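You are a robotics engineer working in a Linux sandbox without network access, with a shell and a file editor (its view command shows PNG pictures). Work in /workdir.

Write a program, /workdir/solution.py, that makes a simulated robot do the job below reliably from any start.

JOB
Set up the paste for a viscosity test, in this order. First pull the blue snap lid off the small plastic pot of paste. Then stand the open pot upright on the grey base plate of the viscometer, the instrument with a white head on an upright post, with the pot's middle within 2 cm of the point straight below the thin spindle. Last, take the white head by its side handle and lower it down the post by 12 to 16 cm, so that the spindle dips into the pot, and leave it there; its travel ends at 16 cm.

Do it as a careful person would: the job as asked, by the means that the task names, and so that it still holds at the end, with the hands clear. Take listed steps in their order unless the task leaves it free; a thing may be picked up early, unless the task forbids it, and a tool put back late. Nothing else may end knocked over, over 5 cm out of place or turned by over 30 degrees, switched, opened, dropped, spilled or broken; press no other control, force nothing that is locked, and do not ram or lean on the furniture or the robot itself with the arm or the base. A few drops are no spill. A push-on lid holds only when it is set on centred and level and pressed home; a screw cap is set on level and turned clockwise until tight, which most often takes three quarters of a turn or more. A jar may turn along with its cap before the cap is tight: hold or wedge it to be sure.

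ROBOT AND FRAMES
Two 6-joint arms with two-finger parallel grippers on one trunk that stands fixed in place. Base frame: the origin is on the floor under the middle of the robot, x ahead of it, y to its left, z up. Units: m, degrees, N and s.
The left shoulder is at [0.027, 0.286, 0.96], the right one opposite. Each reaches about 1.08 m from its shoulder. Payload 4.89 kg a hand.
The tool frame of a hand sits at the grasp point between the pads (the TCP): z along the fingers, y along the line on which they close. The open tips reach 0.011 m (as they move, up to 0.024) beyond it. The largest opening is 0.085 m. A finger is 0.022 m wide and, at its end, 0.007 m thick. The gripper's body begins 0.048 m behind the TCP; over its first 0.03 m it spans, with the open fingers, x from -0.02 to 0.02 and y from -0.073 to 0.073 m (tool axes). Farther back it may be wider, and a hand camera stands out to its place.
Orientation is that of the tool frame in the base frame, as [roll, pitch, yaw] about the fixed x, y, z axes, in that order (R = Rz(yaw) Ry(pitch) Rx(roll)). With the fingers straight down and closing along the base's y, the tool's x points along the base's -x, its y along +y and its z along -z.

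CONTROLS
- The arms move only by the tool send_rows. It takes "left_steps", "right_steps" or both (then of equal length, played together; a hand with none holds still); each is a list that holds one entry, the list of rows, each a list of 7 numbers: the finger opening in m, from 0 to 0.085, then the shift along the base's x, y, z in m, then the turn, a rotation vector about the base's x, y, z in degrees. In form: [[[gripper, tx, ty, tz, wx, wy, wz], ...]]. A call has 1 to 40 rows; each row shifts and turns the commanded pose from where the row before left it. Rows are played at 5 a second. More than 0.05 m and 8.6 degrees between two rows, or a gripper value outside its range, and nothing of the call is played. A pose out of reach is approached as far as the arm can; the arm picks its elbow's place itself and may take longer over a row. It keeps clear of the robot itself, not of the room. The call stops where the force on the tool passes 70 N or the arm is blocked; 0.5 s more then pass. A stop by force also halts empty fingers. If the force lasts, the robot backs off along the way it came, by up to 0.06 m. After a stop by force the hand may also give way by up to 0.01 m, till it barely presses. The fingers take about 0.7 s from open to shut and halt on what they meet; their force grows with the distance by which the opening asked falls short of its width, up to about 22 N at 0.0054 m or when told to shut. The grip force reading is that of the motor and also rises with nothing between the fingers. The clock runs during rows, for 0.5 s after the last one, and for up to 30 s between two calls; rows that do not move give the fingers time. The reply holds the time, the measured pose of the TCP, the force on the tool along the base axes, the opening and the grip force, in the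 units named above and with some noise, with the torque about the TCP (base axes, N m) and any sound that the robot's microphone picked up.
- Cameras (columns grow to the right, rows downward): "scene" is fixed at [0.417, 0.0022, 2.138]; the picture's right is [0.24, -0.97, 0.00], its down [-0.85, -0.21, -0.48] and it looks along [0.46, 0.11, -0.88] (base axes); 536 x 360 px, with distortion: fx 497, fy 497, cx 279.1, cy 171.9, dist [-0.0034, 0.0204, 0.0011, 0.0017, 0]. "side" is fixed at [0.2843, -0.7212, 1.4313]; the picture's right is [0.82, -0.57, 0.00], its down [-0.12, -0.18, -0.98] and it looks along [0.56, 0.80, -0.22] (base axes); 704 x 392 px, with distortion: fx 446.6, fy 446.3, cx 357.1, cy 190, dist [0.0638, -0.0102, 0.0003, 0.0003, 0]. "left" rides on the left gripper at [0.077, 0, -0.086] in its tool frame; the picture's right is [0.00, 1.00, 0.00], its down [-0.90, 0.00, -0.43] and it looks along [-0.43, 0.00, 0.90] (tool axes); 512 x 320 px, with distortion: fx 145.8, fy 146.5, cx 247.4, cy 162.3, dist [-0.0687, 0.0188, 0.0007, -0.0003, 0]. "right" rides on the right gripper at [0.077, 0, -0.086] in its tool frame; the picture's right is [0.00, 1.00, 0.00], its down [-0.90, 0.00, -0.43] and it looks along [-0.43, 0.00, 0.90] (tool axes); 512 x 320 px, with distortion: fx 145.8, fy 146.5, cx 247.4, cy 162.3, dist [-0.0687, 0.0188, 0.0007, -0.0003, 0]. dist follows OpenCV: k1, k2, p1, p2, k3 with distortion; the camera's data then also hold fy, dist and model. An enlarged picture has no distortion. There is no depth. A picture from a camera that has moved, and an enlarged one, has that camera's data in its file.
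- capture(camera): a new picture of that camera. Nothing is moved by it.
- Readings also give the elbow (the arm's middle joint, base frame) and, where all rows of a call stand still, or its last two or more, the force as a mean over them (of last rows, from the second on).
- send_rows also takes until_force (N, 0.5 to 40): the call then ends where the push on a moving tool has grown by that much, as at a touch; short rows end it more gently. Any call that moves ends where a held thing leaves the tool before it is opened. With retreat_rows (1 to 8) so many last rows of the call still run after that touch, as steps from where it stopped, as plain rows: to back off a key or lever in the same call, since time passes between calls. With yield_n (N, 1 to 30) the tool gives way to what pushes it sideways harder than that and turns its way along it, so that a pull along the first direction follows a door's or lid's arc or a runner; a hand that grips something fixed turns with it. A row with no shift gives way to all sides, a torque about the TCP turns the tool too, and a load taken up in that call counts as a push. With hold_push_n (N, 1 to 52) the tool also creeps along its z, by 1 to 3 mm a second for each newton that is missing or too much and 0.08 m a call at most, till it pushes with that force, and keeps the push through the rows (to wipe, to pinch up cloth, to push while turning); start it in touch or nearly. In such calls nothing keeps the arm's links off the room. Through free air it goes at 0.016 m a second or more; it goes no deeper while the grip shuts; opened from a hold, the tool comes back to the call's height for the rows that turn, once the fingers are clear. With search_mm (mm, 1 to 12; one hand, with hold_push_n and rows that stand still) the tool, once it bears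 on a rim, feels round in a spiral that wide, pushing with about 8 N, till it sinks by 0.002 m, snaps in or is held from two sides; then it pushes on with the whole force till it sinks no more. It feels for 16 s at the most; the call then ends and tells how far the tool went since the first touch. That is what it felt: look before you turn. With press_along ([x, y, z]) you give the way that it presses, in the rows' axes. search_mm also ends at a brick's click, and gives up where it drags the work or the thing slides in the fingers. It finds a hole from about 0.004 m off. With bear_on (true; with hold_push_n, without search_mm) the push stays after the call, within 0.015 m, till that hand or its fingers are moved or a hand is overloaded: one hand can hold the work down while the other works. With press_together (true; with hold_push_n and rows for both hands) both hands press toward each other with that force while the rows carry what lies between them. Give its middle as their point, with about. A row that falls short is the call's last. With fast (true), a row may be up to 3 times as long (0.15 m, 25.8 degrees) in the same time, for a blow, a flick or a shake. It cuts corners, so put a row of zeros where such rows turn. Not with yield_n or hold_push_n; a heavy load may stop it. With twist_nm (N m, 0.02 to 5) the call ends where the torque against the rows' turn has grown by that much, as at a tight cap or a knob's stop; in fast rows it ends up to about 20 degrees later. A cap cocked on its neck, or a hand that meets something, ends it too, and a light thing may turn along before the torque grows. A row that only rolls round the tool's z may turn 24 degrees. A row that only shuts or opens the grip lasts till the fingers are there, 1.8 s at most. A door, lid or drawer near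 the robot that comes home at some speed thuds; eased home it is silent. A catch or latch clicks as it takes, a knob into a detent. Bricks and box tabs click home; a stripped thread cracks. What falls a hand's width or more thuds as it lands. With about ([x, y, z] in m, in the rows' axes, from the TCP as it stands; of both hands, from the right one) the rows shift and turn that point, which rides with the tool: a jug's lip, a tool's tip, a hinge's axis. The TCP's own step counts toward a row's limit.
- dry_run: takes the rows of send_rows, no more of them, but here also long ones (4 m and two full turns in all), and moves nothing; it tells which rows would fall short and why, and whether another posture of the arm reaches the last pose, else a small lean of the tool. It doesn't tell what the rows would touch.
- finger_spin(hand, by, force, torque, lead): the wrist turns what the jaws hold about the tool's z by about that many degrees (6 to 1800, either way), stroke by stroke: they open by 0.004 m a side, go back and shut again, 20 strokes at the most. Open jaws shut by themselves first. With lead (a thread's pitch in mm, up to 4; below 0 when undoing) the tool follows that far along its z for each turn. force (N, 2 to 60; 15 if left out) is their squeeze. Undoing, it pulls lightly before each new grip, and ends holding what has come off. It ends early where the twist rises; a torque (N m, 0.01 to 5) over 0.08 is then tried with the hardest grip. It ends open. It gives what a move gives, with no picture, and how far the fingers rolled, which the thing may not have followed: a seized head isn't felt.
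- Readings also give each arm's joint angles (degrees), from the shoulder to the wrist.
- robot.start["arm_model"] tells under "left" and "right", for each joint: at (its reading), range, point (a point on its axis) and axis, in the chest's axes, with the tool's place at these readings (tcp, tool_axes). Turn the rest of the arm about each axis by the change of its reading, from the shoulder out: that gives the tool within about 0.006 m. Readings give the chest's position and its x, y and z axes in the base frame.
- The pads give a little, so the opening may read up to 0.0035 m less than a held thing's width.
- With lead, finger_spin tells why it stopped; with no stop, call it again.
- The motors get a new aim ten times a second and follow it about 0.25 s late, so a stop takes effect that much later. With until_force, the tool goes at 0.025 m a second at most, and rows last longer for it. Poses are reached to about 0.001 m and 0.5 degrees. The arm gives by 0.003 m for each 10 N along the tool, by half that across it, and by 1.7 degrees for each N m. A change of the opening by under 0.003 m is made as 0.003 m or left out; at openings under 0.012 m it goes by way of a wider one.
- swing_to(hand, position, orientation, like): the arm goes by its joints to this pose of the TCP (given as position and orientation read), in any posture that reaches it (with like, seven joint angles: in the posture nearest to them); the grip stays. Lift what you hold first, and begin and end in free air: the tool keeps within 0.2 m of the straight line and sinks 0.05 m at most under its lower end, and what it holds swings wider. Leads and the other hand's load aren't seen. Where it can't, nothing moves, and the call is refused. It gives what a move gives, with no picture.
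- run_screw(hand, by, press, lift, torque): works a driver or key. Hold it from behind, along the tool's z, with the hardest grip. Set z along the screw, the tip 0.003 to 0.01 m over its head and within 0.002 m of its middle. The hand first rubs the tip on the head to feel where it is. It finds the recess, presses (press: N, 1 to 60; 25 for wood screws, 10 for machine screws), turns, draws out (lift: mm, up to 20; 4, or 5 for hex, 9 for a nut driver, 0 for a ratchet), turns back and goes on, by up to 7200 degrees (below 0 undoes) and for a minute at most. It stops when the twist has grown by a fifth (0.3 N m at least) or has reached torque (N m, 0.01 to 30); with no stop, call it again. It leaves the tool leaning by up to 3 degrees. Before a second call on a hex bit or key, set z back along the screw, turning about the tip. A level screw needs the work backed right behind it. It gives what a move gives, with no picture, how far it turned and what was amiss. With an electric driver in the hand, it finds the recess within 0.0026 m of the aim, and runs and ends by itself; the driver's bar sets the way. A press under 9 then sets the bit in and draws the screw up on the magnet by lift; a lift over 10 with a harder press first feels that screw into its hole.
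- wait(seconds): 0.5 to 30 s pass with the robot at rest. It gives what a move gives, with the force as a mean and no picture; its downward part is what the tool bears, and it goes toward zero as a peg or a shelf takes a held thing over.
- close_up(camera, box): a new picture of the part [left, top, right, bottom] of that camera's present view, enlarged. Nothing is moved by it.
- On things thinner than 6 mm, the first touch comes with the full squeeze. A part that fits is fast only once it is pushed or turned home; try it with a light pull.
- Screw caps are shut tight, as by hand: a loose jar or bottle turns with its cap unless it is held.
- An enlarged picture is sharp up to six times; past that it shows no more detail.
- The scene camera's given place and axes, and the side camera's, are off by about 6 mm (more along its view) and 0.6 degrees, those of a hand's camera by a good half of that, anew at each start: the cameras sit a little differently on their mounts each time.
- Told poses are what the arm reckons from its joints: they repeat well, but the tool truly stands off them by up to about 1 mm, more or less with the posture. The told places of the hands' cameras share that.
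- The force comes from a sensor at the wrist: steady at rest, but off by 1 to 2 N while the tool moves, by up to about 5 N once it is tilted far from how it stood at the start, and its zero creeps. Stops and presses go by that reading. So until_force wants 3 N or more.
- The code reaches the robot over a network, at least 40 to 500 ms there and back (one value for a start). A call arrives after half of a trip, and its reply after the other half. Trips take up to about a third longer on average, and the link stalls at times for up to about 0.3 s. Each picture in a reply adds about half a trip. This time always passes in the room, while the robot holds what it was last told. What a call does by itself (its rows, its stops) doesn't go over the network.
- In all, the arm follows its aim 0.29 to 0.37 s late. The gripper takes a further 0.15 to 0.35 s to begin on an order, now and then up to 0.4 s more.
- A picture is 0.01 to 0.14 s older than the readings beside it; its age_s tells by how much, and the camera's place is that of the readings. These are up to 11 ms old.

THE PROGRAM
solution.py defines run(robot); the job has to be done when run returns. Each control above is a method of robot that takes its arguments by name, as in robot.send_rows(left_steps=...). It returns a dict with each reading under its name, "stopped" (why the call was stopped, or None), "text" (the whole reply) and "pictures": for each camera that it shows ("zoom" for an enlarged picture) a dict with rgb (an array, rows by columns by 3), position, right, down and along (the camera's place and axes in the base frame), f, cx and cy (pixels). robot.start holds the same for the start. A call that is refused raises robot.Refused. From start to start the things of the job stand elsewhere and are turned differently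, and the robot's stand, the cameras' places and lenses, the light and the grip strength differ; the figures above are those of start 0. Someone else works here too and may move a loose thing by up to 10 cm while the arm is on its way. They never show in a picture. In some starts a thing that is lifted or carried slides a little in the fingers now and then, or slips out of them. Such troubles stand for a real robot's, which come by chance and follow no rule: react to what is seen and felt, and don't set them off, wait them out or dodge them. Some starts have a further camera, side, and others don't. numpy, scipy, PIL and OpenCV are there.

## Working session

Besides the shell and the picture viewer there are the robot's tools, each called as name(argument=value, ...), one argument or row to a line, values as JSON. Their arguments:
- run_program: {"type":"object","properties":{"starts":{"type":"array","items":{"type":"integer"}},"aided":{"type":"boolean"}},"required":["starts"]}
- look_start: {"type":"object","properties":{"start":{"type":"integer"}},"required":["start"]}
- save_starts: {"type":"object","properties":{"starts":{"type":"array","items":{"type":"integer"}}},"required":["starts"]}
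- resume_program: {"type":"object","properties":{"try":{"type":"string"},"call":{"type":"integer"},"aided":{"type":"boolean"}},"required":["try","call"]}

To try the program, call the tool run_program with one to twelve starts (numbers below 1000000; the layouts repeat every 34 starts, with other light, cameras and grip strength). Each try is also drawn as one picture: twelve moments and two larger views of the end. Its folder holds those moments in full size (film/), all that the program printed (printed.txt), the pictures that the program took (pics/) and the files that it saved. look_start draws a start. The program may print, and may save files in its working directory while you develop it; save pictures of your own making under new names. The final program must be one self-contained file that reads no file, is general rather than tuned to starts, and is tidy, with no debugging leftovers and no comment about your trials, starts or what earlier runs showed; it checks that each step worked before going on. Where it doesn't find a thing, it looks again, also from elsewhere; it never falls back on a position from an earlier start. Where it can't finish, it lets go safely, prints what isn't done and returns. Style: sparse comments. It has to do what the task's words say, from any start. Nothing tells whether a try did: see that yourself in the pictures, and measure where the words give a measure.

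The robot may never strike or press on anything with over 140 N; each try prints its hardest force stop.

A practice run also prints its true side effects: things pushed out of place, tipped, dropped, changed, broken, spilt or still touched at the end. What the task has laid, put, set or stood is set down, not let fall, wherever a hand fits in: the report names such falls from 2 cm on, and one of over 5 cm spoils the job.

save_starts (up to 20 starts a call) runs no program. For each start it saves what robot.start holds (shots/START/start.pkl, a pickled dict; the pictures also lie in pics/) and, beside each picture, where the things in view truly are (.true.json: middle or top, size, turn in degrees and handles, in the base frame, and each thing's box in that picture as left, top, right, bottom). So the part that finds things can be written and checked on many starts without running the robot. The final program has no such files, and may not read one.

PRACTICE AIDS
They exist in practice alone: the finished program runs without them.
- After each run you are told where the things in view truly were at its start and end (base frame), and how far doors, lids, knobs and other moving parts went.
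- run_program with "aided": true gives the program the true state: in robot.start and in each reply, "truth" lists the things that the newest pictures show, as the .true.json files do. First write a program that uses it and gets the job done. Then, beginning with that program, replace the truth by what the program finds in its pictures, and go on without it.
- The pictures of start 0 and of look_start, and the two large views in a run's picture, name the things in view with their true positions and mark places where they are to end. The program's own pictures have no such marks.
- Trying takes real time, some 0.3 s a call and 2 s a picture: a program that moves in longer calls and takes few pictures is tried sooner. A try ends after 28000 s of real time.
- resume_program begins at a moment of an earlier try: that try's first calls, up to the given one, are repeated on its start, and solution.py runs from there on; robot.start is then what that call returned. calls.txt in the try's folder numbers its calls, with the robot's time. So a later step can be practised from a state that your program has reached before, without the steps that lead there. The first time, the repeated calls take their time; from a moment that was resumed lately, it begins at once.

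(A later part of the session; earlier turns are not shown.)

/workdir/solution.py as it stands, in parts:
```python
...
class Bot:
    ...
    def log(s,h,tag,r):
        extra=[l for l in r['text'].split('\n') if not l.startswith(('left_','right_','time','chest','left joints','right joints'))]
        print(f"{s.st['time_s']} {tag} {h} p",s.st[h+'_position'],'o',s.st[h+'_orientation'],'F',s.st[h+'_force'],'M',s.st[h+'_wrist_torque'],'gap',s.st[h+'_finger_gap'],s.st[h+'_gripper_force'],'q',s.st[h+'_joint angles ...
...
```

View /workdir/dev/t.png

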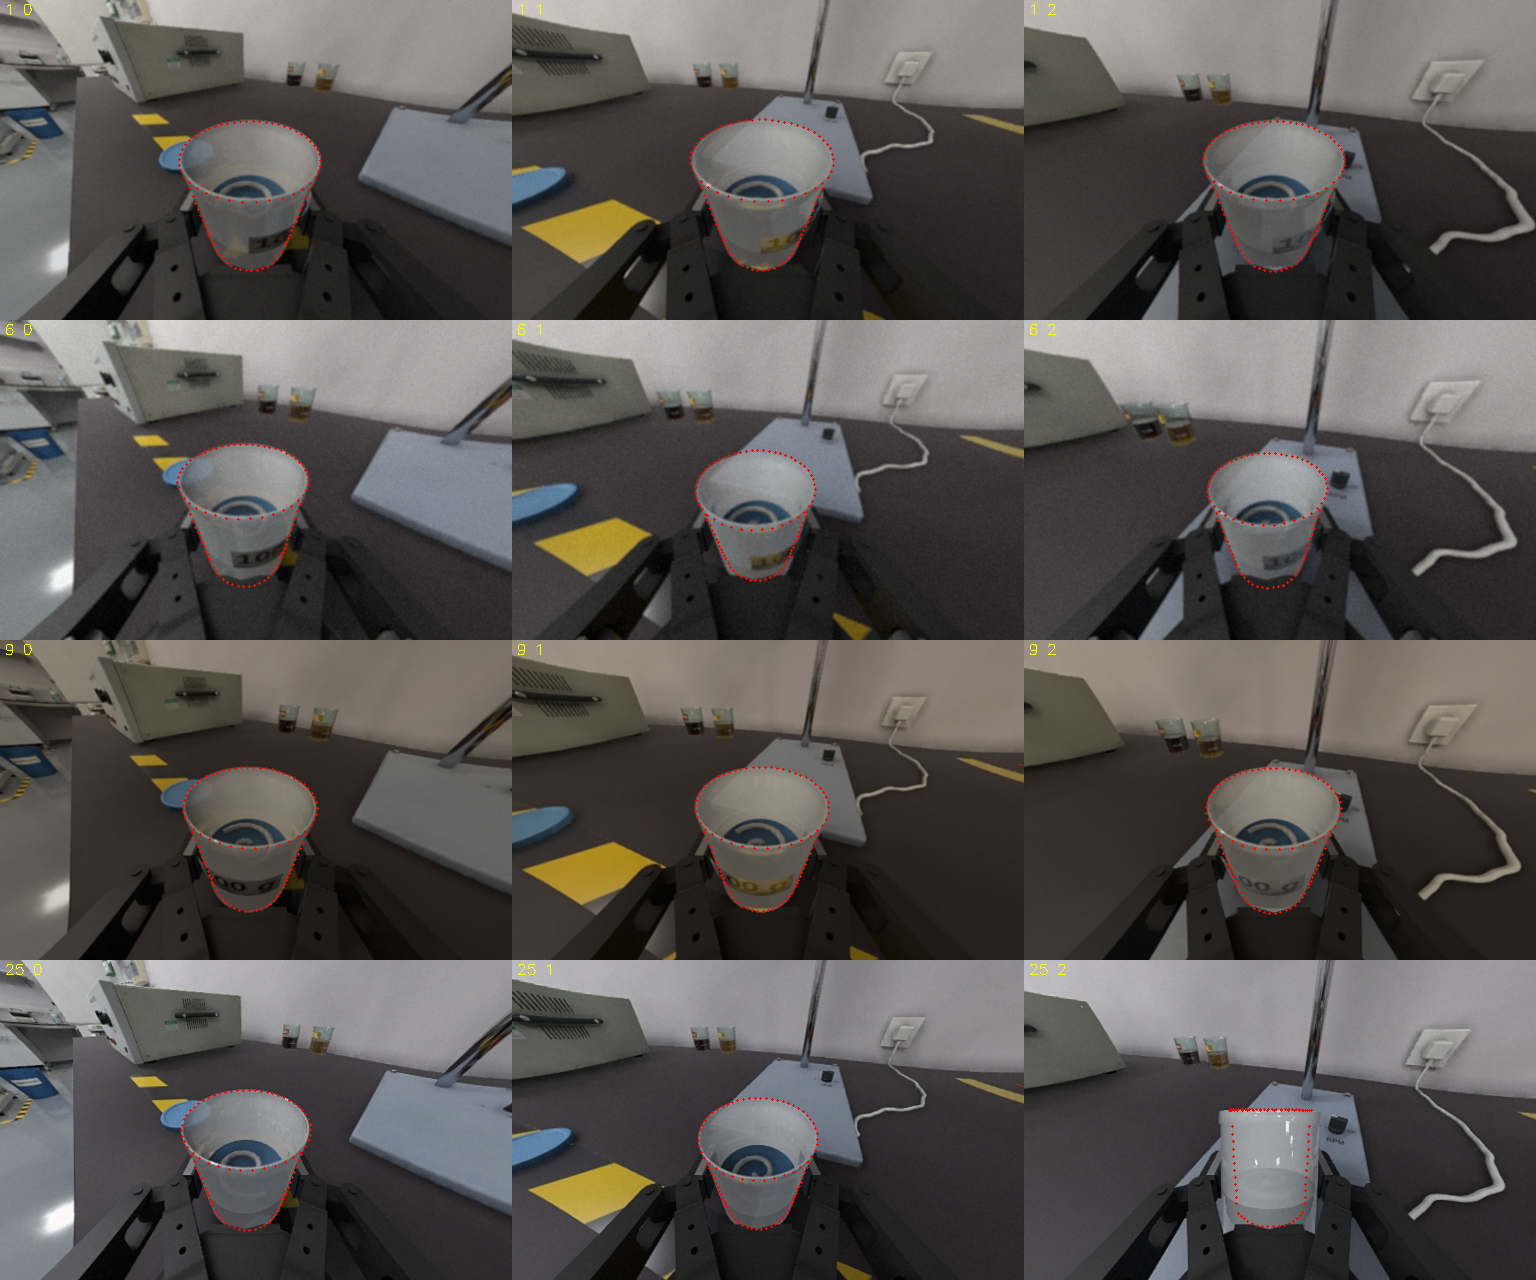

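```bash
cd /workdir/dev && cat > sol.py <<'E'
"""Sets up a pot of paste on a viscometer: lid off, pot under the spindle, head down."""
from itertools import combinations

import cv2
import numpy as np
from scipy.ndimage import map_coordinates
from scipy.optimize import least_squares
from scipy.spatial.transform import Rotation

UP = np.array([0.0, 0.0, 1.0])

# The gripper, in its tool frame.
OPEN = 0.085
CAMERA_MOUNT = np.array([0.077, 0.0, -0.086])
SCREW_HOLES = np.array([[0.02, s * y, z] for s in (-1, 1) for y, z in ((0.0296, -0.0573), (0.024, -0.0639))])

# The pot; heights are above its foot.
POT_WIDTH, LID_WIDTH = 0.067, 0.077
LID_TOP, LID_GRIP, BODY_GRIP = 0.0885, 0.078, 0.04
CLEARANCE = 0.014

# The viscometer, from the point on its plate below the spindle: toward the post, left, up.
BUTTONS, BUTTON_SPACING = np.array([-0.082, 0.0, 0.4245]), 0.044
HANDLE, HANDLE_WIDTH = np.array([0.05, -0.085, 0.434]), 0.0136
PLATE_MIDDLE, PLATE_HALF, PLATE_HEIGHT = np.array([0.0935, 0.0]), np.array([0.1865, 0.1]), 0.016
WORK_SPOT = np.array([-0.23, 0.15, -PLATE_HEIGHT])
LID_SPOT = np.array([-0.21, 0.30, -PLATE_HEIGHT])
TRAVEL = 0.147

# Places for the left hand to look from (position, yaw, dip); the right hand mirrors them.
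LOOKOUTS = [((0.48, 0.22, 1.33), -15, 22), ((0.45, 0.42, 1.25), -30, 45), ((0.5, 0.2, 1.4), 15, 50)]


class Trouble(Exception):
    pass


# ---- Geometry

def unit(v):
    return v / np.linalg.norm(v, axis=-1, keepdims=True)


def flat(v):
    return v * [1, 1, 0]


def apart(a, b):
    return np.linalg.norm(flat(a - b))


def grid(*axes):
    return np.stack(np.meshgrid(*axes, indexing="ij"), -1).reshape(-1, len(axes))


def arc(radius, z, angles):
    return np.c_[radius * np.cos(angles), radius * np.sin(angles), np.full(len(angles), z)]


def pointing(yaw, dip, camera_on_top=False):
    """Tool frame with level jaws and the fingers toward yaw, dipped below the horizon."""
    pitch, roll = 90 + dip, 180 * camera_on_top
    return Rotation.from_euler("ZYZ", [yaw, pitch, roll], degrees=True).as_matrix()


# ---- Vision

TURN = np.linspace(0, 2 * np.pi, 49)
BEARINGS = arc(1, 0, TURN[:-1])[:, :2].T
LID_SHAPE = np.vstack([arc(r, z, TURN) for r, z in ((0.0375, 0), (0.0385, -0.002), (0.0385, -0.009))])


class View:
    def __init__(self, picture, eye=None):
        self.rgb = picture["rgb"].astype(np.float32)
        self.eye = np.array(picture["position"]) if eye is None else eye
        self.axes = np.array([picture[k] for k in ("right", "down", "along")])
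        self.f = np.array([picture["f"], picture.get("fy", picture["f"])])
        self.c = np.array([picture["cx"], picture["cy"]])
        self.dist = np.array(picture.get("dist", np.zeros(5)), float)

    def pixels(self, points):
        p = (points - self.eye) @ self.axes.T
        n = p[..., :2] / np.maximum(p[..., 2:], 1e-3)
        k1, k2, p1, p2 = self.dist[:4]
        r = np.minimum((n * n).sum(-1, keepdims=True), 9)
        return self.c + self.f * (n * (1 + k1 * r + k2 * r * r + 2 * (n @ [p2, p1])[..., None]) + r * [p2, p1])

    def rays(self, pixels):
        n = ((np.asarray(pixels, float) - self.c) / self.f).reshape(-1, 1, 2)
        n = cv2.undistortPoints(n, np.eye(3), self.dist)[:, 0]
        return unit(np.c_[n, np.ones(len(n))] @ self.axes)

    def log_colours(self, blur):
        return np.log(cv2.GaussianBlur(self.rgb, (0, 0), blur) + 8)


def sample(image, pixels, outside=0.0):
    return map_coordinates(image, [pixels[..., 1], pixels[..., 0]], order=1, cval=outside)


def blobs(mask, least):
    count, labels, stats, _ = cv2.connectedComponentsWithStats(mask.astype(np.uint8))
    return [np.argwhere(labels == i)[:, ::-1] for i in range(1, count) if stats[i, cv2.CC_STAT_AREA] >= least]


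def camera_mount(view, frame):
    """Where a hand camera really sits, from the screw holes that it sees in the open fingers."""
    grey = cv2.GaussianBlur(np.log(np.minimum(view.rgb.mean(2), 90) + 4), (0, 0), 2)
    uu, uv, vv = (cv2.Sobel(grey, cv2.CV_32F, *order) for order in ((2, 0), (1, 1), (0, 2)))
    pits = np.maximum(uu + vv - np.hypot(uu - vv, 2 * uv), 0)
    pits = cv2.GaussianBlur(pits / (pits + 0.15), (0, 0), 1)[:-4]
    best = CAMERA_MOUNT
    for span, count in ((0.016, 41), (0.0012, 13)):
        mounts = best + grid(*[np.linspace(-span, span, count)] * 3)
        holes = view.pixels(view.eye + (SCREW_HOLES - mounts[:, None]) @ frame.T)
        score = sample(pits, holes, 0.25).sum(1) - 1500 * ((mounts - CAMERA_MOUNT) ** 2).sum(1)
        best = mounts[score.argmax()]
    return best


def find_lids(view):
    """Middles of the tops of blue things with the lid's outline, best first; their size gives the range."""
    r, g, b = view.log_colours(0.8).transpose(2, 0, 1)
    blue = (g - r > 0.4 * (b - r)) & (b > g) & (b > np.log(45))
    found = []
    for level in (0.24, 0.32, 0.42):
        mask = cv2.morphologyEx((blue & (b - r > level)).astype(np.uint8), cv2.MORPH_OPEN, np.ones((3, 3)))
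        for blob in blobs(mask, 40):
            extent = (blob @ BEARINGS).max(0) + 0.5
            width = (extent + np.roll(extent, len(extent) // 2)).max()
            guess = view.eye + view.rays(blob.mean(0))[0] * LID_WIDTH * view.f[0] / width
            fit = least_squares(lambda p: (view.pixels(p + LID_SHAPE) @ BEARINGS).max(0) - extent,
                                guess, loss="soft_l1", x_scale=0.01, max_nfev=30)
            misfit = np.abs(fit.fun).mean() / width
            area = cv2.contourArea(cv2.convexHull(view.pixels(fit.x + LID_SHAPE).astype(np.float32)))
            if misfit < 0.01 + 0.2 / width and len(blob) > 0.8 * area:
                found.append((misfit, fit.x))
    return [top for _, top in sorted(found, key=lambda item: item[0])]


def pot_edges(distance):
    """Short pieces of the rim, foot and flanks of a pot seen from +x."""
    half = np.arccos(min(0.033 / distance, 0.9))
    z = np.linspace(0.005, 0.075, 13)
    lines = [arc(0.0348, 0.0848, TURN), arc(0.0315, 0.0005, np.linspace(-half, half, 17))]
    lines += [arc(0.032 + 0.025 * z, z, np.full(len(z), angle)) for angle in (-half, half)]
    return np.concatenate([np.stack([line[:-1], line[1:]], 1) for line in lines])


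def fit_pot(view, foot, moves, spans):
    """Foot, lean and score of the pot that best fits the picture's edges.

    Each row of moves is a shift and a turn about the pot's middle, searched over its span."""
    middle = foot + BODY_GRIP * UP
    shape = pot_edges(apart(middle, view.eye)) - BODY_GRIP * UP
    best = np.zeros(len(spans))
    for step, reach in ((0.003, spans), (0.001, [0.004] * len(spans))):
        amounts = best + grid(*[np.arange(-span, span + 1e-6, step) for span in reach])
        middles, leans = middle + amounts @ moves[:, :3], amounts @ moves[:, 3:]
        toward = view.eye - middles
        turns = Rotation.from_rotvec(leans) * Rotation.from_rotvec(np.outer(np.arctan2(toward[:, 1], toward[:, 0]), UP))
        ends = view.pixels(np.einsum("nij,pej->npei", turns.as_matrix(), shape) + middles[:, None, None])
        places, t = ends.mean(2).astype(np.float32), unit(ends[:, :, 1] - ends[:, :, 0])
        blur = max(1.0, 0.4 * step * view.f[0] / np.linalg.norm(middle - view.eye))
        image = view.log_colours(blur) * blur
        du, dv = (cv2.remap(cv2.Sobel(image, cv2.CV_32F, *order), places, None, cv2.INTER_LINEAR)
                  for order in ((1, 0), (0, 1)))
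        across = np.linalg.norm(du * t[..., 1:] - dv * t[..., :1], axis=2)
        along = np.linalg.norm(du * t[..., :1] + dv * t[..., 1:], axis=2)
        edge = np.maximum(across - 3 * along, 0)
        score = (edge / (edge + 0.1)).mean(1)
        i = score.argmax()
        best = amounts[i]
    return middles[i] - turns[i].apply(BODY_GRIP * UP), leans[i], score[i]


def spots(strength, level):
    found = []
    for blob in blobs(strength > level, 2):
        values = strength[blob[:, 1], blob[:, 0]]
        weight = np.clip(values / values.max() - 0.4, 0, 0.2)
        found.append((weight @ blob / weight.sum(), np.sqrt(np.count_nonzero(weight))))
    return found


def button_rays(view):
    """Rays to each red spot and green spot that lie side by side on a light face."""
    r, g, b = view.log_colours(0.6).transpose(2, 0, 1)
    greens = spots(g - np.maximum(r, (r + b) / 2), 0.11)
    pairs = []
    for red, size in spots(r - np.maximum(g, b), 0.2):
        for green, other in greens:
            if 0.4 < other / size < 2 and 1.3 < np.linalg.norm(red - green) / size < 5:
                face, *buttons = sample(g, np.array([(red + green) / 2, red, green]))
                if face > max(buttons) + 0.1:
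                    pairs.append(view.rays([red, green]))
    return pairs


def nearest_point(origins, rays):
    across = np.eye(3) - rays[:, :, None] * rays[:, None, :]
    point = np.linalg.lstsq(across.sum(0), (across @ origins[:, :, None]).sum(0), rcond=None)[0][:, 0]
    return point, np.linalg.norm(across @ (point - origins)[:, :, None], axis=1).max()


def find_buttons(views):
    """Middle of the viscometer's two buttons and the way from green to red, or None."""
    found = []
    for (a, pairs_a), (b, pairs_b) in combinations([(view, button_rays(view)) for view in views], 2):
        eyes = np.array([a.eye, b.eye])
        for rays in (np.stack([one, two], 1) for one in pairs_a for two in pairs_b):
            (red, miss_red), (green, miss_green) = (nearest_point(eyes, pair) for pair in rays)
            middle, span = (red + green) / 2, red - green
            if (max(miss_red, miss_green) < 0.02 and abs(np.linalg.norm(span) - BUTTON_SPACING) < 0.008
                    and abs(span[2]) < 0.012 and span[1] > 0.025 and 0.65 < middle[0] < 1.15 and abs(middle[1]) < 0.45):
                found.append((middle, unit(flat(span))))
    return max(found, key=lambda item: item[0][2], default=None)


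# ---- The arms

class Arm:
    def __init__(self, robot, name):
        self.robot, self.name = robot, name
        self.side = 1 if name == "left" else -1
        self.opening, self.carrying = OPEN, False
        self.note(robot.start)
        self.first_frame = self.frame
        self.first_view = View(robot.start["pictures"][name], np.zeros(3))
        self.mount = camera_mount(self.first_view, self.frame)

    def note(self, reply):
        self.position = np.array(reply[self.name + "_position"])
        self.frame = Rotation.from_euler("xyz", reply[self.name + "_orientation"], degrees=True).as_matrix()
        self.gap = reply[self.name + "_finger_gap"]
        self.flipped = reply[self.name + "_joint angles"][5] < 0
        return reply

    @property
    def ahead(self):
        return self.frame[:, 2]

    @property
    def base(self):
        return np.array([0.06, 0.42 * self.side, 0.96])

    def bearing(self, point):
        x, y, _ = point - self.base
        return np.degrees(np.arctan2(y, x))

    def posture(self, position, frame, flipped=False):
        """Joint angles for a pose, and whether it is in reach."""
        upper, fore = 0.425, 0.392
        wrist = position - 0.242 * frame[:, 2] - self.base
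        heading = np.arctan2(wrist[1], wrist[0]) + self.side * np.arcsin(0.134 / np.hypot(*wrist[:2]))
        out = np.array([np.cos(heading), np.sin(heading), 0])
        normal = np.cross(UP, out)
        bend = np.arccos(-self.side * frame[:, 2] @ normal) * (-1 if flipped else 1)
        link = np.cross(frame[:, 2], normal) / np.sin(bend)
        r, h = (wrist - 0.1 * link) @ out, (wrist - 0.1 * link)[2]
        elbow = np.arccos(np.clip((r * r + h * h - upper ** 2 - fore ** 2) / (2 * upper * fore), -1, 1))
        lift = np.arctan2(r, h) - np.arctan2(fore * np.sin(elbow), upper + fore * np.cos(elbow))
        pitch = (np.degrees(lift + elbow - np.arctan2(link @ out, link[2])) + 160) % 360 - 70
        roll = -self.side * np.arctan2(frame[:, 1] @ link, -frame[:, 0] @ link)
        joints = np.degrees([-self.side * heading, lift, 0, elbow, np.radians(pitch), bend, roll])
        return joints, np.hypot(r, h) < 0.805

    def send(self, rows, **options):
        rows = [[self.opening, *map(float, row)] for row in rows] + [[self.opening] + [0.0] * 6] * 2
        for i in range(0, len(rows), 40):
            reply = self.note(self.robot.send_rows(**{self.name + "_steps": [rows[i:i + 40]]}, **options))
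            if reply["stopped"]:
                break
        return reply

    def glide(self, *points, frame=None, step=0.04, **options):
        """Goes through the points, turning to the frame on the last leg. Tells whether it went all the way."""
        rows, start = [], self.position
        for point in points:
            turn = np.zeros(3)
            if frame is not None and point is points[-1]:
                turn = Rotation.from_matrix(frame @ self.frame.T).as_rotvec(degrees=True)
            count = int(max(np.linalg.norm(point - start) / step, np.linalg.norm(turn) / 8)) + 1
            rows += [np.r_[point - start, turn] / count] * count
            start = point
        return not self.send(rows, **options)["stopped"] and np.linalg.norm(self.position - start) < 0.015

    def go(self, *points, **options):
        if not self.glide(*points, **options):
            raise Trouble(f"the {self.name} arm was stopped on its way")

    def swing(self, position, frame, flipped):
        angles = Rotation.from_matrix(frame).as_euler("xyz", degrees=True)
        like, _ = self.posture(position, frame, flipped)
        self.note(self.robot.swing_to(hand=self.name, position=position.tolist(), orientation=angles.tolist(),
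                                      like=like.tolist()))
        if np.linalg.norm(self.position - position) > 0.015:
            raise Trouble(f"the {self.name} arm was stopped in its swing")

    def rest(self, flipped=False):
        """Draws back from the bench. With the wrist flipped, the hand can lie level close above the bench."""
        poses = {False: (np.array([0.45, 0.45 * self.side, 1.25]), pointing(0, 90)),
                 True: (np.array([0.55, 0.35 * self.side, 1.15]), pointing(-20 * self.side, 12, True))}
        position, frame = poses[self.flipped]
        if np.linalg.norm(self.position - position) > 0.01:
            self.go(position, frame=frame)
        if flipped != self.flipped:
            self.swing(*poses[flipped], flipped)

    def fingers(self, opening, **options):
        self.opening = opening
        self.send([np.zeros(6)] * 2, **options)

    def holds(self, width):
        return abs(self.gap - width) < 0.0045

    def grip(self, width, **options):
        self.fingers(max(width - 0.011, 0), **options)
        return self.holds(width)

    def set_down(self, drop):
        """Lowers until what it holds touches, which is expected after the given drop."""
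        if drop > 0.025:
            self.glide(self.position - (drop - 0.015) * UP)
        self.glide(self.position - 0.05 * UP, step=0.003, until_force=4)

    def release(self, back, opening=OPEN):
        self.fingers(opening)
        self.carrying = False
        self.go(self.position - back * self.ahead, step=0.025)

    def look(self, at=None, radius=0.0):
        eye = self.position + self.frame @ self.mount
        if at is None:
            return View(self.robot.capture(camera=self.name)["pictures"][self.name], eye)
        size = np.array(self.first_view.rgb.shape[1::-1])
        half = size / 2 * np.clip(self.first_view.f[1] * radius / np.linalg.norm(at - eye) / (size[1] / 2), 1 / 6, 0.8)
        middle = np.clip(self.first_view.pixels(self.first_frame @ self.frame.T @ (at - eye)), half, size - half)
        box = [int(edge) for edge in np.r_[middle - half, middle + half]]
        return View(self.robot.close_up(camera=self.name, box=box)["pictures"]["zoom"], eye)


# ---- The job

class Job:
    """Places of the pot are those of the middle of its foot."""

    def __init__(self, robot):
        self.robot = robot
        self.left, self.right = self.arms = Arm(robot, "left"), Arm(robot, "right")
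        self.spot = self.axes = self.pot = None

    def place(self, offset):
        return self.spot + offset @ self.axes

    def offset(self, point):
        return self.axes @ (point - self.spot)

    def floor(self, point, margin=0.0):
        """Height of the plate or the bench below a point."""
        on_plate = (np.abs(self.offset(point)[:2] - PLATE_MIDDLE) < PLATE_HALF + margin).all()
        return self.spot[2] - (0 if on_plate else PLATE_HEIGHT)

    def fixed_views(self):
        for name in ("scene", "side"):
            if name in self.robot.start["pictures"]:
                yield View(self.robot.capture(camera=name)["pictures"][name])

    def go_to_lookout(self, position, yaw, dip):
        for arm in self.arms:
            arm.go(np.array(position) * [1, arm.side, 1], frame=pointing(yaw * arm.side, dip))

    # -- Finding things

    def find_viscometer(self):
        for lookout in LOOKOUTS:
            self.go_to_lookout(*lookout)
            rough = find_buttons([*self.fixed_views(), *(arm.look() for arm in self.arms)])
            if rough is None:
                continue
            for arm in self.arms:
                arm.go(rough[0] + [-0.19, 0.15 * arm.side, -0.02], frame=pointing(-35 * arm.side, 38))
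            fine = find_buttons([arm.look(rough[0], 0.07) for arm in self.arms])
            if fine is not None:
                middle, left = fine
                self.axes = np.array([np.cross(left, UP), left, UP])
                self.spot = middle - BUTTONS @ self.axes
                return
        raise Trouble("the viscometer was not found")

    def closed_pot_in(self, view, near, within):
        """The closed pot in a picture from afar, where the lid's size only tells the range roughly."""
        level = self.spot[2] - PLATE_HEIGHT + LID_TOP
        for top in find_lids(view):
            stretch = (level - view.eye[2]) / (top[2] - view.eye[2])
            foot = view.eye + stretch * (top - view.eye) - LID_TOP * UP
            if 0.75 < stretch < 1.3 and apart(foot, near) < within:
                return foot
        return None

    def search_closed_pot(self):
        for lookout in [None] + LOOKOUTS:
            for arm in self.arms:
                arm.rest()
            if lookout:
                self.go_to_lookout(*lookout)
            for views in (self.fixed_views(), (arm.look() for arm in self.arms)):
                for view in views:
                    foot = self.closed_pot_in(view, self.spot, 0.9)
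                    if foot is not None:
                        return foot
        raise Trouble("no upright pot with a blue lid was found")

    def see_closed_pot(self, arm):
        for top in find_lids(arm.look(self.pot + LID_TOP * UP, 0.07)):
            if np.linalg.norm(top - LID_TOP * UP - self.pot) < 0.05:
                return top - LID_TOP * UP
        return self.closed_pot_in(arm.look(), self.pot, 0.2)

    def see_open_pot(self, arm):
        for radius, span in ((0.08, 0.03), (0.18, 0.12)):
            view = arm.look(self.pot + BODY_GRIP * UP, radius)
            fits = [fit_pot(view, flat(self.pot) + z * UP, np.eye(6)[:2], [span, span])
                    for z in (self.spot[2], self.spot[2] - PLATE_HEIGHT)]
            fits = [(score, foot) for foot, _, score in fits if abs(foot[2] - self.floor(foot)) < 0.001]
            score, foot = max(fits, key=lambda fit: fit[0], default=(0, None))
            if score > 0.46:
                return foot
        return None

    def pot_in_hand(self, arm, grip_height):
        """Foot and lean of the held pot, which can slide and swing between the pads."""
        axis = arm.frame[:, 1]
        moves = np.array([[*np.cross(axis, UP), 0, 0, 0], [*UP, 0, 0, 0], [0, 0, 0, *(20 * axis)]])
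        foot, lean, score = fit_pot(arm.look(), arm.position - grip_height * UP, moves, [0.021, 0.03, 0.03])
        return (foot, np.linalg.norm(lean)) if score > 0.5 else (None, None)

    # -- Handling the pot

    def take(self, arm, frame, height, width, see, stops):
        """Closes in on the pot along the fingers with a look at each stop, and grips it.

        If that fails, the hand is left clear and self.pot is the pot's new place, or None."""
        for back in stops:
            arm.go(self.pot + height * UP - back * frame[:, 2], frame=frame)
            expected, self.pot = self.pot, see(arm)
            if self.pot is None or apart(self.pot, expected) > (0.04 if back == stops[0] else 0.01):
                arm.go(arm.position - (stops[0] - back) * arm.ahead)
                return False
        if arm.glide(self.pot + height * UP, frame=frame, step=0.01, until_force=5) and arm.grip(width):
            arm.carrying = True
            return True
        arm.release(stops[0])
        self.pot = see(arm)
        return False

    def carry(self, arm, route, frame, height, width):
        """Carries the pot low along the route, watching how it sits in the fingers, and stands it down."""
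        route, foot = list(route), self.pot
        for _ in range(15):
            if not route:
                break
            way = flat(route[0] - foot)
            share = min(1, 0.11 / max(np.linalg.norm(way), 1e-6))
            floor = max(self.floor(foot + part * share * way, 0.045) for part in (0, 0.5, 1))
            raised = arm.position + (floor + CLEARANCE - foot[2]) * UP
            turn = Rotation.from_matrix(frame @ arm.frame.T).as_rotvec() * share
            arm.glide(raised, raised + share * way, frame=Rotation.from_rotvec(turn).as_matrix() @ arm.frame, step=0.02)
            seen, lean = self.pot_in_hand(arm, height) if arm.holds(width) else (None, None)
            foot = arm.position - height * UP if seen is None else seen
            if seen is None or lean > 0.2:
                break
            if share == 1:
                route.pop(0)
        if arm.holds(width):
            arm.set_down(foot[2] - self.floor(foot))
        self.pot = flat(foot) + self.floor(foot) * UP
        arm.release(0.11)

    def fetching_frame(self, arm):
        # Far from the viscometer other things may stand close behind the pot: there, come from the inner side.
        direct = arm.bearing(self.pot)
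        turn = 70 * arm.side * np.clip((arm.side * self.offset(self.pot)[1] - 0.3) / 0.15, 0, 1)
        for yaw in np.linspace(direct + turn, direct, 4):
            for dip in (60, 52, 45) if yaw != direct else (60, 52, 45, 38, 32):
                if arm.posture(self.pot + LID_GRIP * UP, pointing(yaw, dip))[1]:
                    return pointing(yaw, dip), dip
        raise Trouble("the pot is out of reach")

    def fetch(self):
        """Brings the closed pot to where both hands have room."""
        ahead, left, _ = self.offset(self.pot)
        arm, idle = (self.left, self.right) if left > -0.06 else (self.right, self.left)
        idle.rest()
        if arm.flipped or arm.ahead[2] < -0.95:
            arm.rest()
        frame, dip = self.fetching_frame(arm)
        if not self.take(arm, frame, LID_GRIP, LID_WIDTH, self.see_closed_pot, (0.15, 0.07)):
            return
        route = [self.place(WORK_SPOT)]
        if abs(left) < 0.2 and ahead > -0.16:
            route.insert(0, self.place(np.array([-0.17, left + 0.015 * np.sign(left), 0])))
        self.carry(arm, route, pointing(arm.bearing(route[-1]), dip), LID_GRIP, LID_WIDTH)
        self.pot = self.see_closed_pot(arm)

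    def pull_lid(self):
        """The right hand holds the pot; the left pulls the lid off and lays it down. Tells whether the pot is open."""
        left, right = self.arms
        if not right.flipped:
            right.rest()
        left.go(self.pot + 0.21 * UP, frame=pointing(-135, 90))
        if not right.flipped:
            right.rest(flipped=True)
        if not self.take(right, pointing(45, 12, True), BODY_GRIP, POT_WIDTH, self.see_closed_pot, (0.16, 0.08)):
            return False
        for _ in range(3):
            if self.take(left, pointing(-135, 90), LID_TOP - 0.002, LID_WIDTH, self.see_closed_pot, (0.045,)):
                self.lay_lid_aside()
            self.pot = flat(right.position) + self.floor(right.position) * UP
            if self.see_closed_pot(right) is None:
                return True
        right.release(0.16)
        return False

    def lay_lid_aside(self):
        left = self.left
        pulled = left.send([[0, 0, 0.004, 0, 0, 0]] * 7)
        goal = self.place(LID_SPOT)
        # Without the pop the lid may still be on, so then the hand feels its way.
        guard = {} if "pop" in pulled["text"] else {"until_force": 5}
        if left.holds(LID_WIDTH) and left.glide(flat(goal) + left.position[2] * UP, **guard):
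            left.set_down(left.position[2] - goal[2] - 0.014)
        elif left.holds(LID_WIDTH):
            left.set_down(0)
        left.release(0.03)
        left.go(flat(left.position) + (goal[2] + 0.21) * UP)

    # -- The three steps

    def take_lid_off(self):
        for _ in range(10):
            if self.pot is None:
                self.pot = self.search_closed_pot()
            if apart(self.pot, self.place(WORK_SPOT)) > 0.02:
                self.fetch()
            elif self.pull_lid():
                return
        raise Trouble("the lid did not come off")

    def go_watching(self):
        self.left.go(self.place(np.array([-0.27, 0.25, 0.355])), frame=pointing(-45, 45))

    def find_open_pot(self, near):
        for arm in (self.right, self.left):
            self.pot = near
            self.pot = self.see_open_pot(arm)
            if self.pot is not None:
                return
        raise Trouble("the open pot was not found standing upright")

    def stand_pot(self):
        right = self.right
        self.go_watching()
        for _ in range(7):
            if not right.carrying:
                near = self.pot
                if not right.flipped:
                    right.rest(flipped=True)
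                frame = pointing(right.bearing(near), 12, True)
                if not self.take(right, frame, BODY_GRIP, POT_WIDTH, self.see_open_pot, (0.18, 0.09)):
                    self.find_open_pot(near if self.pot is None else self.pot)
                    continue
            self.carry(right, [self.spot], pointing(right.bearing(self.spot), 12, True), BODY_GRIP, POT_WIDTH)
            self.find_open_pot(self.pot)
            if apart(self.pot, self.spot) < 0.009:
                return
        raise Trouble("the pot does not stand under the spindle")

    def head_travel(self, expected):
        top = self.place(BUTTONS)
        for at, radius in ((top - expected * UP, 0.06), (top - 0.08 * UP, 0.14)):
            view = self.left.look(at, radius)
            for rays in button_rays(view):
                point, miss = nearest_point(np.array([view.eye, top]), np.array([unit(rays.sum(0)), UP]))
                if miss < 0.01 and -0.02 < top[2] - point[2] < 0.18:
                    return top[2] - point[2]
        raise Trouble("the head's buttons cannot be seen")

    def take_handle(self, travel):
        right = self.right
        frame = self.axes.T @ pointing(40, 8)
        grip = self.place(HANDLE) - travel * UP - 0.008 * frame[:, 2]
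        right.opening = 0.04
        right.go(grip - 0.2 * frame[:, 2], frame=frame)
        right.go(grip - 0.05 * frame[:, 2], frame=frame)
        return right.glide(grip, step=0.01, until_force=6) and right.grip(HANDLE_WIDTH)

    def lower_head(self):
        """Tells whether the head is down with the spindle in the pot; if the pot has moved, the head stays up."""
        left, right = self.arms
        stood, zero, travel = self.see_open_pot(left), self.head_travel(0), 0.0
        right.go(right.position - 0.1 * right.ahead + 0.05 * UP)
        right.rest()

        def pot_in_place():
            now = self.see_open_pot(left)
            if now is not None:
                self.pot = now
            return now is not None and stood is not None and apart(now, stood) < 0.007

        for _ in range(4):
            if self.take_handle(travel):
                goal = TRAVEL if pot_in_place() else 0.0
                right.glide(right.position - (goal - travel) * UP, step=0.005, until_force=20)
            right.release(0.14, opening=0.04)
            travel = self.head_travel(TRAVEL) - zero
            in_place = pot_in_place()
            if in_place and abs(travel - TRAVEL) < 0.01:
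                print(f"Done: the pot stands under the spindle and the head is {100 * travel:.1f} cm down.")
                return True
            if not in_place and travel < 0.02:
                right.opening = OPEN
                return False
        raise Trouble(f"the head is {100 * travel:.1f} cm down")

    def let_go(self):
        for arm in self.arms:
            try:
                if arm.carrying:
                    arm.glide(arm.position - 0.12 * UP, step=0.004, until_force=4)
                if arm.opening < OPEN:
                    arm.release(0.12, opening=min(arm.gap + 0.025, OPEN))
            except (Trouble, self.robot.Refused):
                pass


def run(robot):
    job = Job(robot)
    to_do = ["pull the lid off", "stand the pot under the spindle", "lower the head"]
    done = 0
    try:
        job.find_viscometer()
        job.take_lid_off()
        for _ in range(3):
            done = 1
            job.stand_pot()
            done = 2
            if job.lower_head():
                return
        done = 1
        raise Trouble("the pot does not stay in place")
    except (Trouble, robot.Refused) as trouble:
        job.let_go()
        print(f"Not done: {', '.join(to_do[done:])} ({trouble}).")
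E
cat > harness.py <<'E'


# ======== practice harness ========
import pickle as _pk, sys as _sys
np.set_printoptions(precision=4, suppress=True, linewidth=200)
_LOG = []
def _log(*a):
    with open('log.txt', 'a') as f: print(*a, file=f)
def _chain():
    f = _sys._getframe(2); o = []
    while f and f.f_code.co_name != '_run':
        if not f.f_code.co_name.startswith(('<', '_', 'w_')) and f.f_code.co_name not in ('send', 'glide', 'go'): o.append(f.f_code.co_name)
        f = f.f_back
    return '>'.join(o[::-1][-3:])
class _Proxy:
    def __init__(s, r): s._r = r; s.start = r.start; s.Refused = r.Refused; s.T = {}; s.st = dict(r.start); s.n = 0; s._truth(r.start)
    def _truth(s, r):
        for t in r.get('truth', []): s.T[t['name']] = t
        n = [t['name'] for t in r.get('truth', [])]
        return ' '.join(f"{k[-3:]}={s.T[k]['centre']}/{s.T[k].get('tilt')}" for k in ('mixing cup', 'lid') if k in n)
    def __getattr__(s, name):
        def call(**kw):
            s.n += 1
            try: r = getattr(s._r, name)(**kw)
            except s.Refused as e: _log(s.n, _chain(), name, 'REFUSED', e); raise
            tr = s._truth(r); s.st.update({k: v for k, v in r.items() if k.startswith(('left_', 'right_', 'time'))})
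            if name in ('capture', 'close_up'):
                _LOG.append(dict(n=s.n, tag=_chain(), cam=kw['camera'], pic=list(r['pictures'].values())[0], T=dict(s.T), st=dict(s.st)))
                _log(s.n, _chain(), name, kw['camera'], tr)
            else:
                h = kw.get('hand') or ('left' if 'left_steps' in kw else 'right')
                extra = [l[:60] for l in r['text'].split('\n') if l.startswith(('heard',))]
                _log(s.n, f"t{r['time_s']}", _chain(), h[0], r[h + '_position'], 'F', r[h + '_force'], 'g', r[h + '_finger_gap'], tr, ('STOP ' + r['stopped'][:110]) if r['stopped'] else '', extra or '')
            return r
        return call
def _wrap(f, name):
    def w_(*a, **k):
        r = f(*a, **k); _log('      ', name, '->', r); return r
    return w_
fit_pot = _wrap(fit_pot, 'fit_pot'); find_lids = _wrap(find_lids, 'find_lids'); find_buttons = _wrap(find_buttons, 'find_buttons')
Job.head_travel = _wrap(Job.head_travel, 'travel')
_run = run
def run(robot):
    p = _Proxy(robot)
    for c, pic in robot.start['pictures'].items(): _LOG.append(dict(n=0, tag='start', cam=c, pic=pic, T=dict(p.T), st=dict(p.st)))
    try: _run(p)
    finally:
        _pk.dump(_LOG, open('data.pkl', 'wb')); print('calls', p.n, 'time', p.st['time_s'])
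E
sed -i "s/f.f_code.co_name != '_run'/f.f_code.co_name != 'run'/" harness.py
cat sol.py harness.py > ../solution.py
python3 -c "
import sol, kin, numpy as np
for a in ((30,12,True),(-135,90,False),(40,8,False)): print(np.abs(sol.pointing(*a)-kin.frame(*a)).max())
"
```

```text
2.220446049250313e-16
1.1102230246251565e-16
1.1102230246251565e-16
```

run_program(
  starts=[25,6],
  aided=true,
)

```text
start 25: the program crashed; ended at 43 s after 29 calls; force stops 0; side effects: paste/cap is still touched; picture: runs/006_start25/film.png
truly, at the start (base frame, m): mixing cup middle [1.049, 0.288, 0.873], turned 159.0 degrees; viscometer base top [0.95, -0.1, 0.846], turned -90.0 degrees; viscometer head middle [0.969, -0.101, 1.282], slid to 0.0 (shut 0.0, open 0.16)
truly, at the end (base frame, m): mixing cup middle [0.966, 0.224, 0.873], turned 137.0 degrees; viscometer base top [0.95, -0.1, 0.846], turned -90.0 degrees; viscometer head middle [0.969, -0.101, 1.282], slid to 0.0 (shut 0.0, open 0.16); lid middle [0.965, 0.225, 0.915], turned 137.0 degrees; viscometer spindle middle [0.95, -0.1, 1.057], turned to 0.0 degrees (shut 0.0, open 360.0); third electrical bench drawer middle [0.782, 0.075, 0.659], slid to 0.0 (shut 0.0, open 0.36); beaker middle [1.349, 0.249, 0.879], turned -90.0 degrees; viscometer speed dial middle [1.08, -0.16, 0.857], turned to 0.0 degrees (shut 0.0, open 160.0); beaker middle [1.349, 0.389, 0.879], turned -90.0 degrees
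truly, parts that move: viscometer head slides from 0 (shut) to 160 (open) mm: 0 at the start, 0 to 0 on the way, 0 at the end; viscometer start button slides from 0 (shut) to 3 (open) mm: -0 at the start, -0 to -0 on the way, -0 at the end; viscometer power button slides from 0 (shut) to 3 (open) mm: -0 at the start, -0 to -0 on the way, -0 at the end; viscometer spindle turns from 0 (shut) to 360 (open) degrees: 0 at the start, 0 to 0 on the way, 0 at the end; third electrical bench drawer slides from 0 (shut) to 360 (open) mm: 0 at the start, 0 to 0 on the way, 0 at the end; viscometer speed dial turns from 0 (shut) to 160 (open) degrees: 0 at the start, 0 to 0 on the way, 0 at the end
calls 29 time 42.5
Traceback (most recent call last):
  File "solution.py", line 701, in run
    try: _run(p)
         ~~~~^^^
  File "solution.py", line 644, in run
    job.take_lid_off()
    ~~~~~~~~~~~~~~~~^^
  File "solution.py", line 546, in take_lid_off
    self.fetch()
    ~~~~~~~~~~^^
  File "solution.py", line 504, in fetch
    self.carry(arm, route, pointing(arm.bearing(route[-1]), dip), LID_GRIP, LID_WIDTH)
    ~~~~~~~~~~^^^^^^^^^^^^^^^^^^^^^^^^^^^^^^^^^^^^^^^^^^^^^^^^^^^^^^^^^^^^^^^^^^^^^^^^
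  File "solution.py", line 470, in carry
    seen, lean = self.pot_in_hand(arm, height) if arm.holds(width) else (None, None)
                 ~~~~~~~~~~~~~~~~^^^^^^^^^^^^^
  File "solution.py", line 436, in pot_in_hand
    foot, lean, score = fit_pot(arm.look(), arm.position - grip_height * UP, moves, [0.021, 0.03, 0.03])
                        ~~~~~~~^^^^^^^^^^^^^^^^^^^^^^^^^^^^^^^^^^^^^^^^^^^^^^^^^^^^^^^^^^^^^^^^^^^^^^^^^
  File "solution.py", line 693, in w_
    r = f(*a, **k); _log('      ', name, '->', r); return r
  File "solution.py", line 167, in fit_pot
    du, dv = (cv2.remap(cv2.Sobel(image, cv2.CV_32F, *order), places, None, cv2.INTER_LINEAR)
    ^^^^^^
  File "solution.py", line 167, in <genexpr>
    du, dv = (cv2.remap(cv2.Sobel(image, cv2.CV_32F, *order), places, None, cv2.INTER_LINEAR)
                        ~~~~~~~~~^^^^^^^^^^^^^^^^^^^^^^^^^^^
cv2.error: OpenCV(4.12.0) /io/opencv/modules/imgproc/src/filter.simd.hpp:3096: error: (-213:The function/feature is not implemented) Unsupported combination of buffer format (=22), and destination format (=21) in function 'getLinearColumnFilter'

start 6: the program crashed; ended at 35 s after 21 calls; force stops 0; side effects: paste/cap is still touched; picture: runs/006_start6/film.png
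truly, at the start (base frame, m): mixing cup middle [0.776, -0.034, 0.873], turned -24.0 degrees; viscometer base top [0.95, -0.05, 0.846], turned -90.0 degrees; viscometer head middle [0.969, -0.051, 1.282], slid to 0.0 (shut 0.0, open 0.16)
truly, at the end (base frame, m): mixing cup middle [0.733, 0.067, 0.885], turned -19.0 degrees; viscometer base top [0.95, -0.05, 0.846], turned -90.0 degrees; viscometer head middle [0.969, -0.051, 1.282], slid to 0.0 (shut 0.0, open 0.16); lid middle [0.733, 0.067, 0.926], turned -19.0 degrees; third electrical bench drawer middle [0.782, 0.125, 0.659], slid to 0.0 (shut 0.0, open 0.36); viscometer spindle middle [0.95, -0.05, 1.057], turned to 0.0 degrees (shut 0.0, open 360.0); viscometer power button middle [0.868, -0.028, 1.271], slid to -0.0 (shut 0.0, open 0.003); viscometer speed dial middle [1.08, -0.11, 0.857], turned to 0.0 degrees (shut 0.0, open 160.0); viscometer start button middle [0.868, -0.072, 1.271], slid to -0.0 (shut 0.0, open 0.003)
truly, parts that move: viscometer head slides from 0 (shut) to 160 (open) mm: 0 at the start, 0 to 0 on the way, 0 at the end; viscometer start button slides from 0 (shut) to 3 (open) mm: -0 at the start, -0 to -0 on the way, -0 at the end; viscometer power button slides from 0 (shut) to 3 (open) mm: -0 at the start, -0 to -0 on the way, -0 at the end; viscometer spindle turns from 0 (shut) to 360 (open) degrees: 0 at the start, 0 to 0 on the way, 0 at the end; third electrical bench drawer slides from 0 (shut) to 360 (open) mm: 0 at the start, 0 to 0 on the way, 0 at the end; viscometer speed dial turns from 0 (shut) to 160 (open) degrees: 0 at the start, 0 to 0 on the way, 0 at the end; fourth electrical bench drawer slides from 0 (shut) to 360 (open) mm: 0 at the start, 0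 to 0 on the way, 0 at the end
calls 21 time 34.8
Traceback (most recent call last):
  File "solution.py", line 701, in run
    try: _run(p)
         ~~~~^^^
  File "solution.py", line 644, in run
    job.take_lid_off()
    ~~~~~~~~~~~~~~~~^^
  File "solution.py", line 546, in take_lid_off
    self.fetch()
    ~~~~~~~~~~^^
  File "solution.py", line 504, in fetch
    self.carry(arm, route, pointing(arm.bearing(route[-1]), dip), LID_GRIP, LID_WIDTH)
    ~~~~~~~~~~^^^^^^^^^^^^^^^^^^^^^^^^^^^^^^^^^^^^^^^^^^^^^^^^^^^^^^^^^^^^^^^^^^^^^^^^
  File "solution.py", line 470, in carry
    seen, lean = self.pot_in_hand(arm, height) if arm.holds(width) else (None, None)
                 ~~~~~~~~~~~~~~~~^^^^^^^^^^^^^
  File "solution.py", line 436, in pot_in_hand
    foot, lean, score = fit_pot(arm.look(), arm.position - grip_height * UP, moves, [0.021, 0.03, 0.03])
                        ~~~~~~~^^^^^^^^^^^^^^^^^^^^^^^^^^^^^^^^^^^^^^^^^^^^^^^^^^^^^^^^^^^^^^^^^^^^^^^^^
  File "solution.py", line 693, in w_
    r = f(*a, **k); _log('      ', name, '->', r); return r
  File "solution.py", line 167, in fit_pot
    du, dv = (cv2.remap(cv2.Sobel(image, cv2.CV_32F, *order), places, None, cv2.INTER_LINEAR)
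    ^^^^^^
  File "solution.py", line 167, in <genexpr>
    du, dv = (cv2.remap(cv2.Sobel(image, cv2.CV_32F, *order), places, None, cv2.INTER_LINEAR)
                        ~~~~~~~~~^^^^^^^^^^^^^^^^^^^^^^^^^^^
cv2.error: OpenCV(4.12.0) /io/opencv/modules/imgproc/src/filter.simd.hpp:3096: error: (-213:The function/feature is not implemented) Unsupported combination of buffer format (=22), and destination format (=21) in function 'getLinearColumnFilter'
```

```bash
cd /workdir/dev && sed -i 's/blur = max(1.0, 0.4 \* step \* view.f\[0\] \/ np.linalg.norm(middle - view.eye))/blur = max(1.0, float(0.4 * step * view.f[0] \/ np.linalg.norm(middle - view.eye)))/' sol.py && cat sol.py harness.py > ../solution.py && cut -c1-260 ../runs/006_start25/log.txt; wc -l sol.py
```

```text
1 t3.0 find_viscometer>go_to_lookout l [0.4804, 0.22, 1.3297] F [-0.7, 0.6, 1.6] g 0.0851 cup=[1.049, 0.288, 0.873]/0  
2 t6.0 find_viscometer>go_to_lookout r [0.4801, -0.2202, 1.331] F [-1.8, 0.4, 0.2] g 0.0851 cup=[1.049, 0.288, 0.873]/0  
3 find_viscometer>fixed_views capture scene cup=[1.049, 0.288, 0.873]/0
4 find_viscometer>fixed_views capture side cup=[1.049, 0.288, 0.873]/0
5 find_viscometer>look capture left cup=[1.049, 0.288, 0.873]/0
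6 find_viscometer>look capture right cup=[1.049, 0.288, 0.873]/0
       find_buttons -> (array([ 0.8676, -0.1029,  1.2719]), array([ 0.0052,  1.    , -0.    ]))
7 t9.1 find_viscometer l [0.678, 0.0476, 1.252] F [-0.5, 0.6, 1.4] g 0.0851 cup=[1.049, 0.288, 0.873]/0  
8 t11.4 find_viscometer r [0.6775, -0.2521, 1.251] F [-1.1, -0.5, 0.6] g 0.0851 cup=[1.049, 0.288, 0.873]/0  
9 find_viscometer>look close_up left cup=[1.049, 0.288, 0.873]/0
10 find_viscometer>look close_up right cup=[1.049, 0.288, 0.873]/0
       find_buttons -> (array([ 0.8695, -0.1003,  1.2707]), array([-0.0044,  1.    ,  0.    ]))
11 t15.3 take_lid_off>search_closed_pot>rest l [0.4496, 0.4497, 1.2502] F [0.2, 0.0, 0.1] g 0.0851 cup=[1.049, 0.288, 0.873]/0  
12 t18.0 take_lid_off>search_closed_pot>rest r [0.4502, -0.4497, 1.2505] F [-0.7, 0.3, -0.3] g 0.0851 cup=[1.049, 0.288, 0.873]/0  
13 take_lid_off>search_closed_pot>fixed_views capture scene cup=[1.049, 0.288, 0.873]/0
       find_lids -> [array([0.9886, 0.2611, 1.0092]), array([0.9758, 0.248 , 1.0379]), array([1.0086, 0.2808, 0.9644])]
14 t22.3 take_lid_off>fetch>take l [0.9718, 0.2527, 1.0386] F [0.0, -0.1, -0.5] g 0.0851 cup=[1.049, 0.288, 0.873]/0 lid=[1.049, 0.288, 0.914]/0  
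15 take>see_closed_pot>look close_up left cup=[1.049, 0.288, 0.873]/0 lid=[1.049, 0.288, 0.914]/0
       find_lids -> [array([1.0486, 0.2873, 0.9184]), array([1.0478, 0.2868, 0.9193]), array([1.0504, 0.2885, 0.9163])]
16 t24.2 take_lid_off>fetch>take l [1.0214, 0.2655, 0.9685] F [0.2, -0.1, -0.5] g 0.0851 cup=[1.049, 0.288, 0.873]/0 lid=[1.049, 0.288, 0.914]/0  
17 take>see_closed_pot>look close_up left cup=[1.049, 0.288, 0.873]/0 lid=[1.049, 0.288, 0.914]/0
       find_lids -> [array([1.0482, 0.2873, 0.9188]), array([1.0488, 0.2879, 0.9182]), array([1.0501, 0.289 , 0.9168])]
18 t26.1 take_lid_off>fetch>take l [1.0271, 0.2718, 0.9508] F [-0.2, -0.4, -0.3] g 0.0851 cup=[1.049, 0.288, 0.873]/0 lid=[1.049, 0.288, 0.914]/0  
19 t27.6 take>release>fingers l [1.027, 0.2717, 0.9509] F [-0.3, -0.3, -0.2] g 0.0851 cup=[1.049, 0.288, 0.873]/0 lid=[1.049, 0.288, 0.914]/0  
20 t30.1 fetch>take>release l [0.9699, 0.2226, 1.0802] F [-0.1, 0.1, -0.6] g 0.0851 cup=[1.049, 0.288, 0.873]/0 lid=[1.049, 0.288, 0.914]/0  
21 take>see_closed_pot>look close_up left cup=[1.049, 0.288, 0.873]/0 lid=[1.049, 0.288, 0.914]/0
       find_lids -> [array([1.0473, 0.2869, 0.9192]), array([1.0498, 0.2891, 0.9157]), array([1.0482, 0.2877, 0.918 ])]
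22 t31.8 take_lid_off>fetch>take l [0.9697, 0.2366, 1.0271] F [0.0, -0.1, -0.2] g 0.0851 cup=[1.049, 0.288, 0.873]/0 lid=[1.049, 0.288, 0.914]/0  
23 take>see_closed_pot>look close_up left cup=[1.049, 0.288, 0.873]/0 lid=[1.049, 0.288, 0.914]/0
       find_lids -> [array([1.0481, 0.2873, 0.9185]), array([1.049 , 0.2879, 0.9178]), array([1.051 , 0.2892, 0.9159])]
24 t33.7 take_lid_off>fetch>take l [1.012, 0.264, 0.9629] F [-0.1, 0.0, -0.2] g 0.0851 cup=[1.049, 0.288, 0.873]/0 lid=[1.049, 0.288, 0.914]/0  
25 take>see_closed_pot>look close_up left cup=[1.049, 0.288, 0.873]/0 lid=[1.049, 0.288, 0.914]/0
       find_lids -> [array([1.0493, 0.2882, 0.9179]), array([1.0483, 0.2876, 0.9185]), array([1.051 , 0.2893, 0.9166])]
26 t37.8 take_lid_off>fetch>take l [1.0493, 0.2881, 0.9078] F [-0.1, 0.2, -0.2] g 0.0851 cup=[1.049, 0.288, 0.873]/0 lid=[1.049, 0.288, 0.914]/0  
27 t40.0 take>grip>fingers l [1.0492, 0.288, 0.9083] F [-0.3, 0.4, 0.9] g 0.0771 cup=[1.049, 0.288, 0.873]/0 lid=[1.049, 0.288, 0.914]/0  
28 t42.5 take_lid_off>fetch>carry l [0.9604, 0.2234, 0.9233] F [0.5, 0.0, 0.6] g 0.0771 cup=[0.966, 0.224, 0.873]/1 lid=[0.965, 0.225, 0.915]/1  
29 carry>pot_in_hand>look capture left cup=[0.966, 0.224, 0.873]/1 lid=[0.965, 0.225, 0.915]/1
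655 sol.py
```

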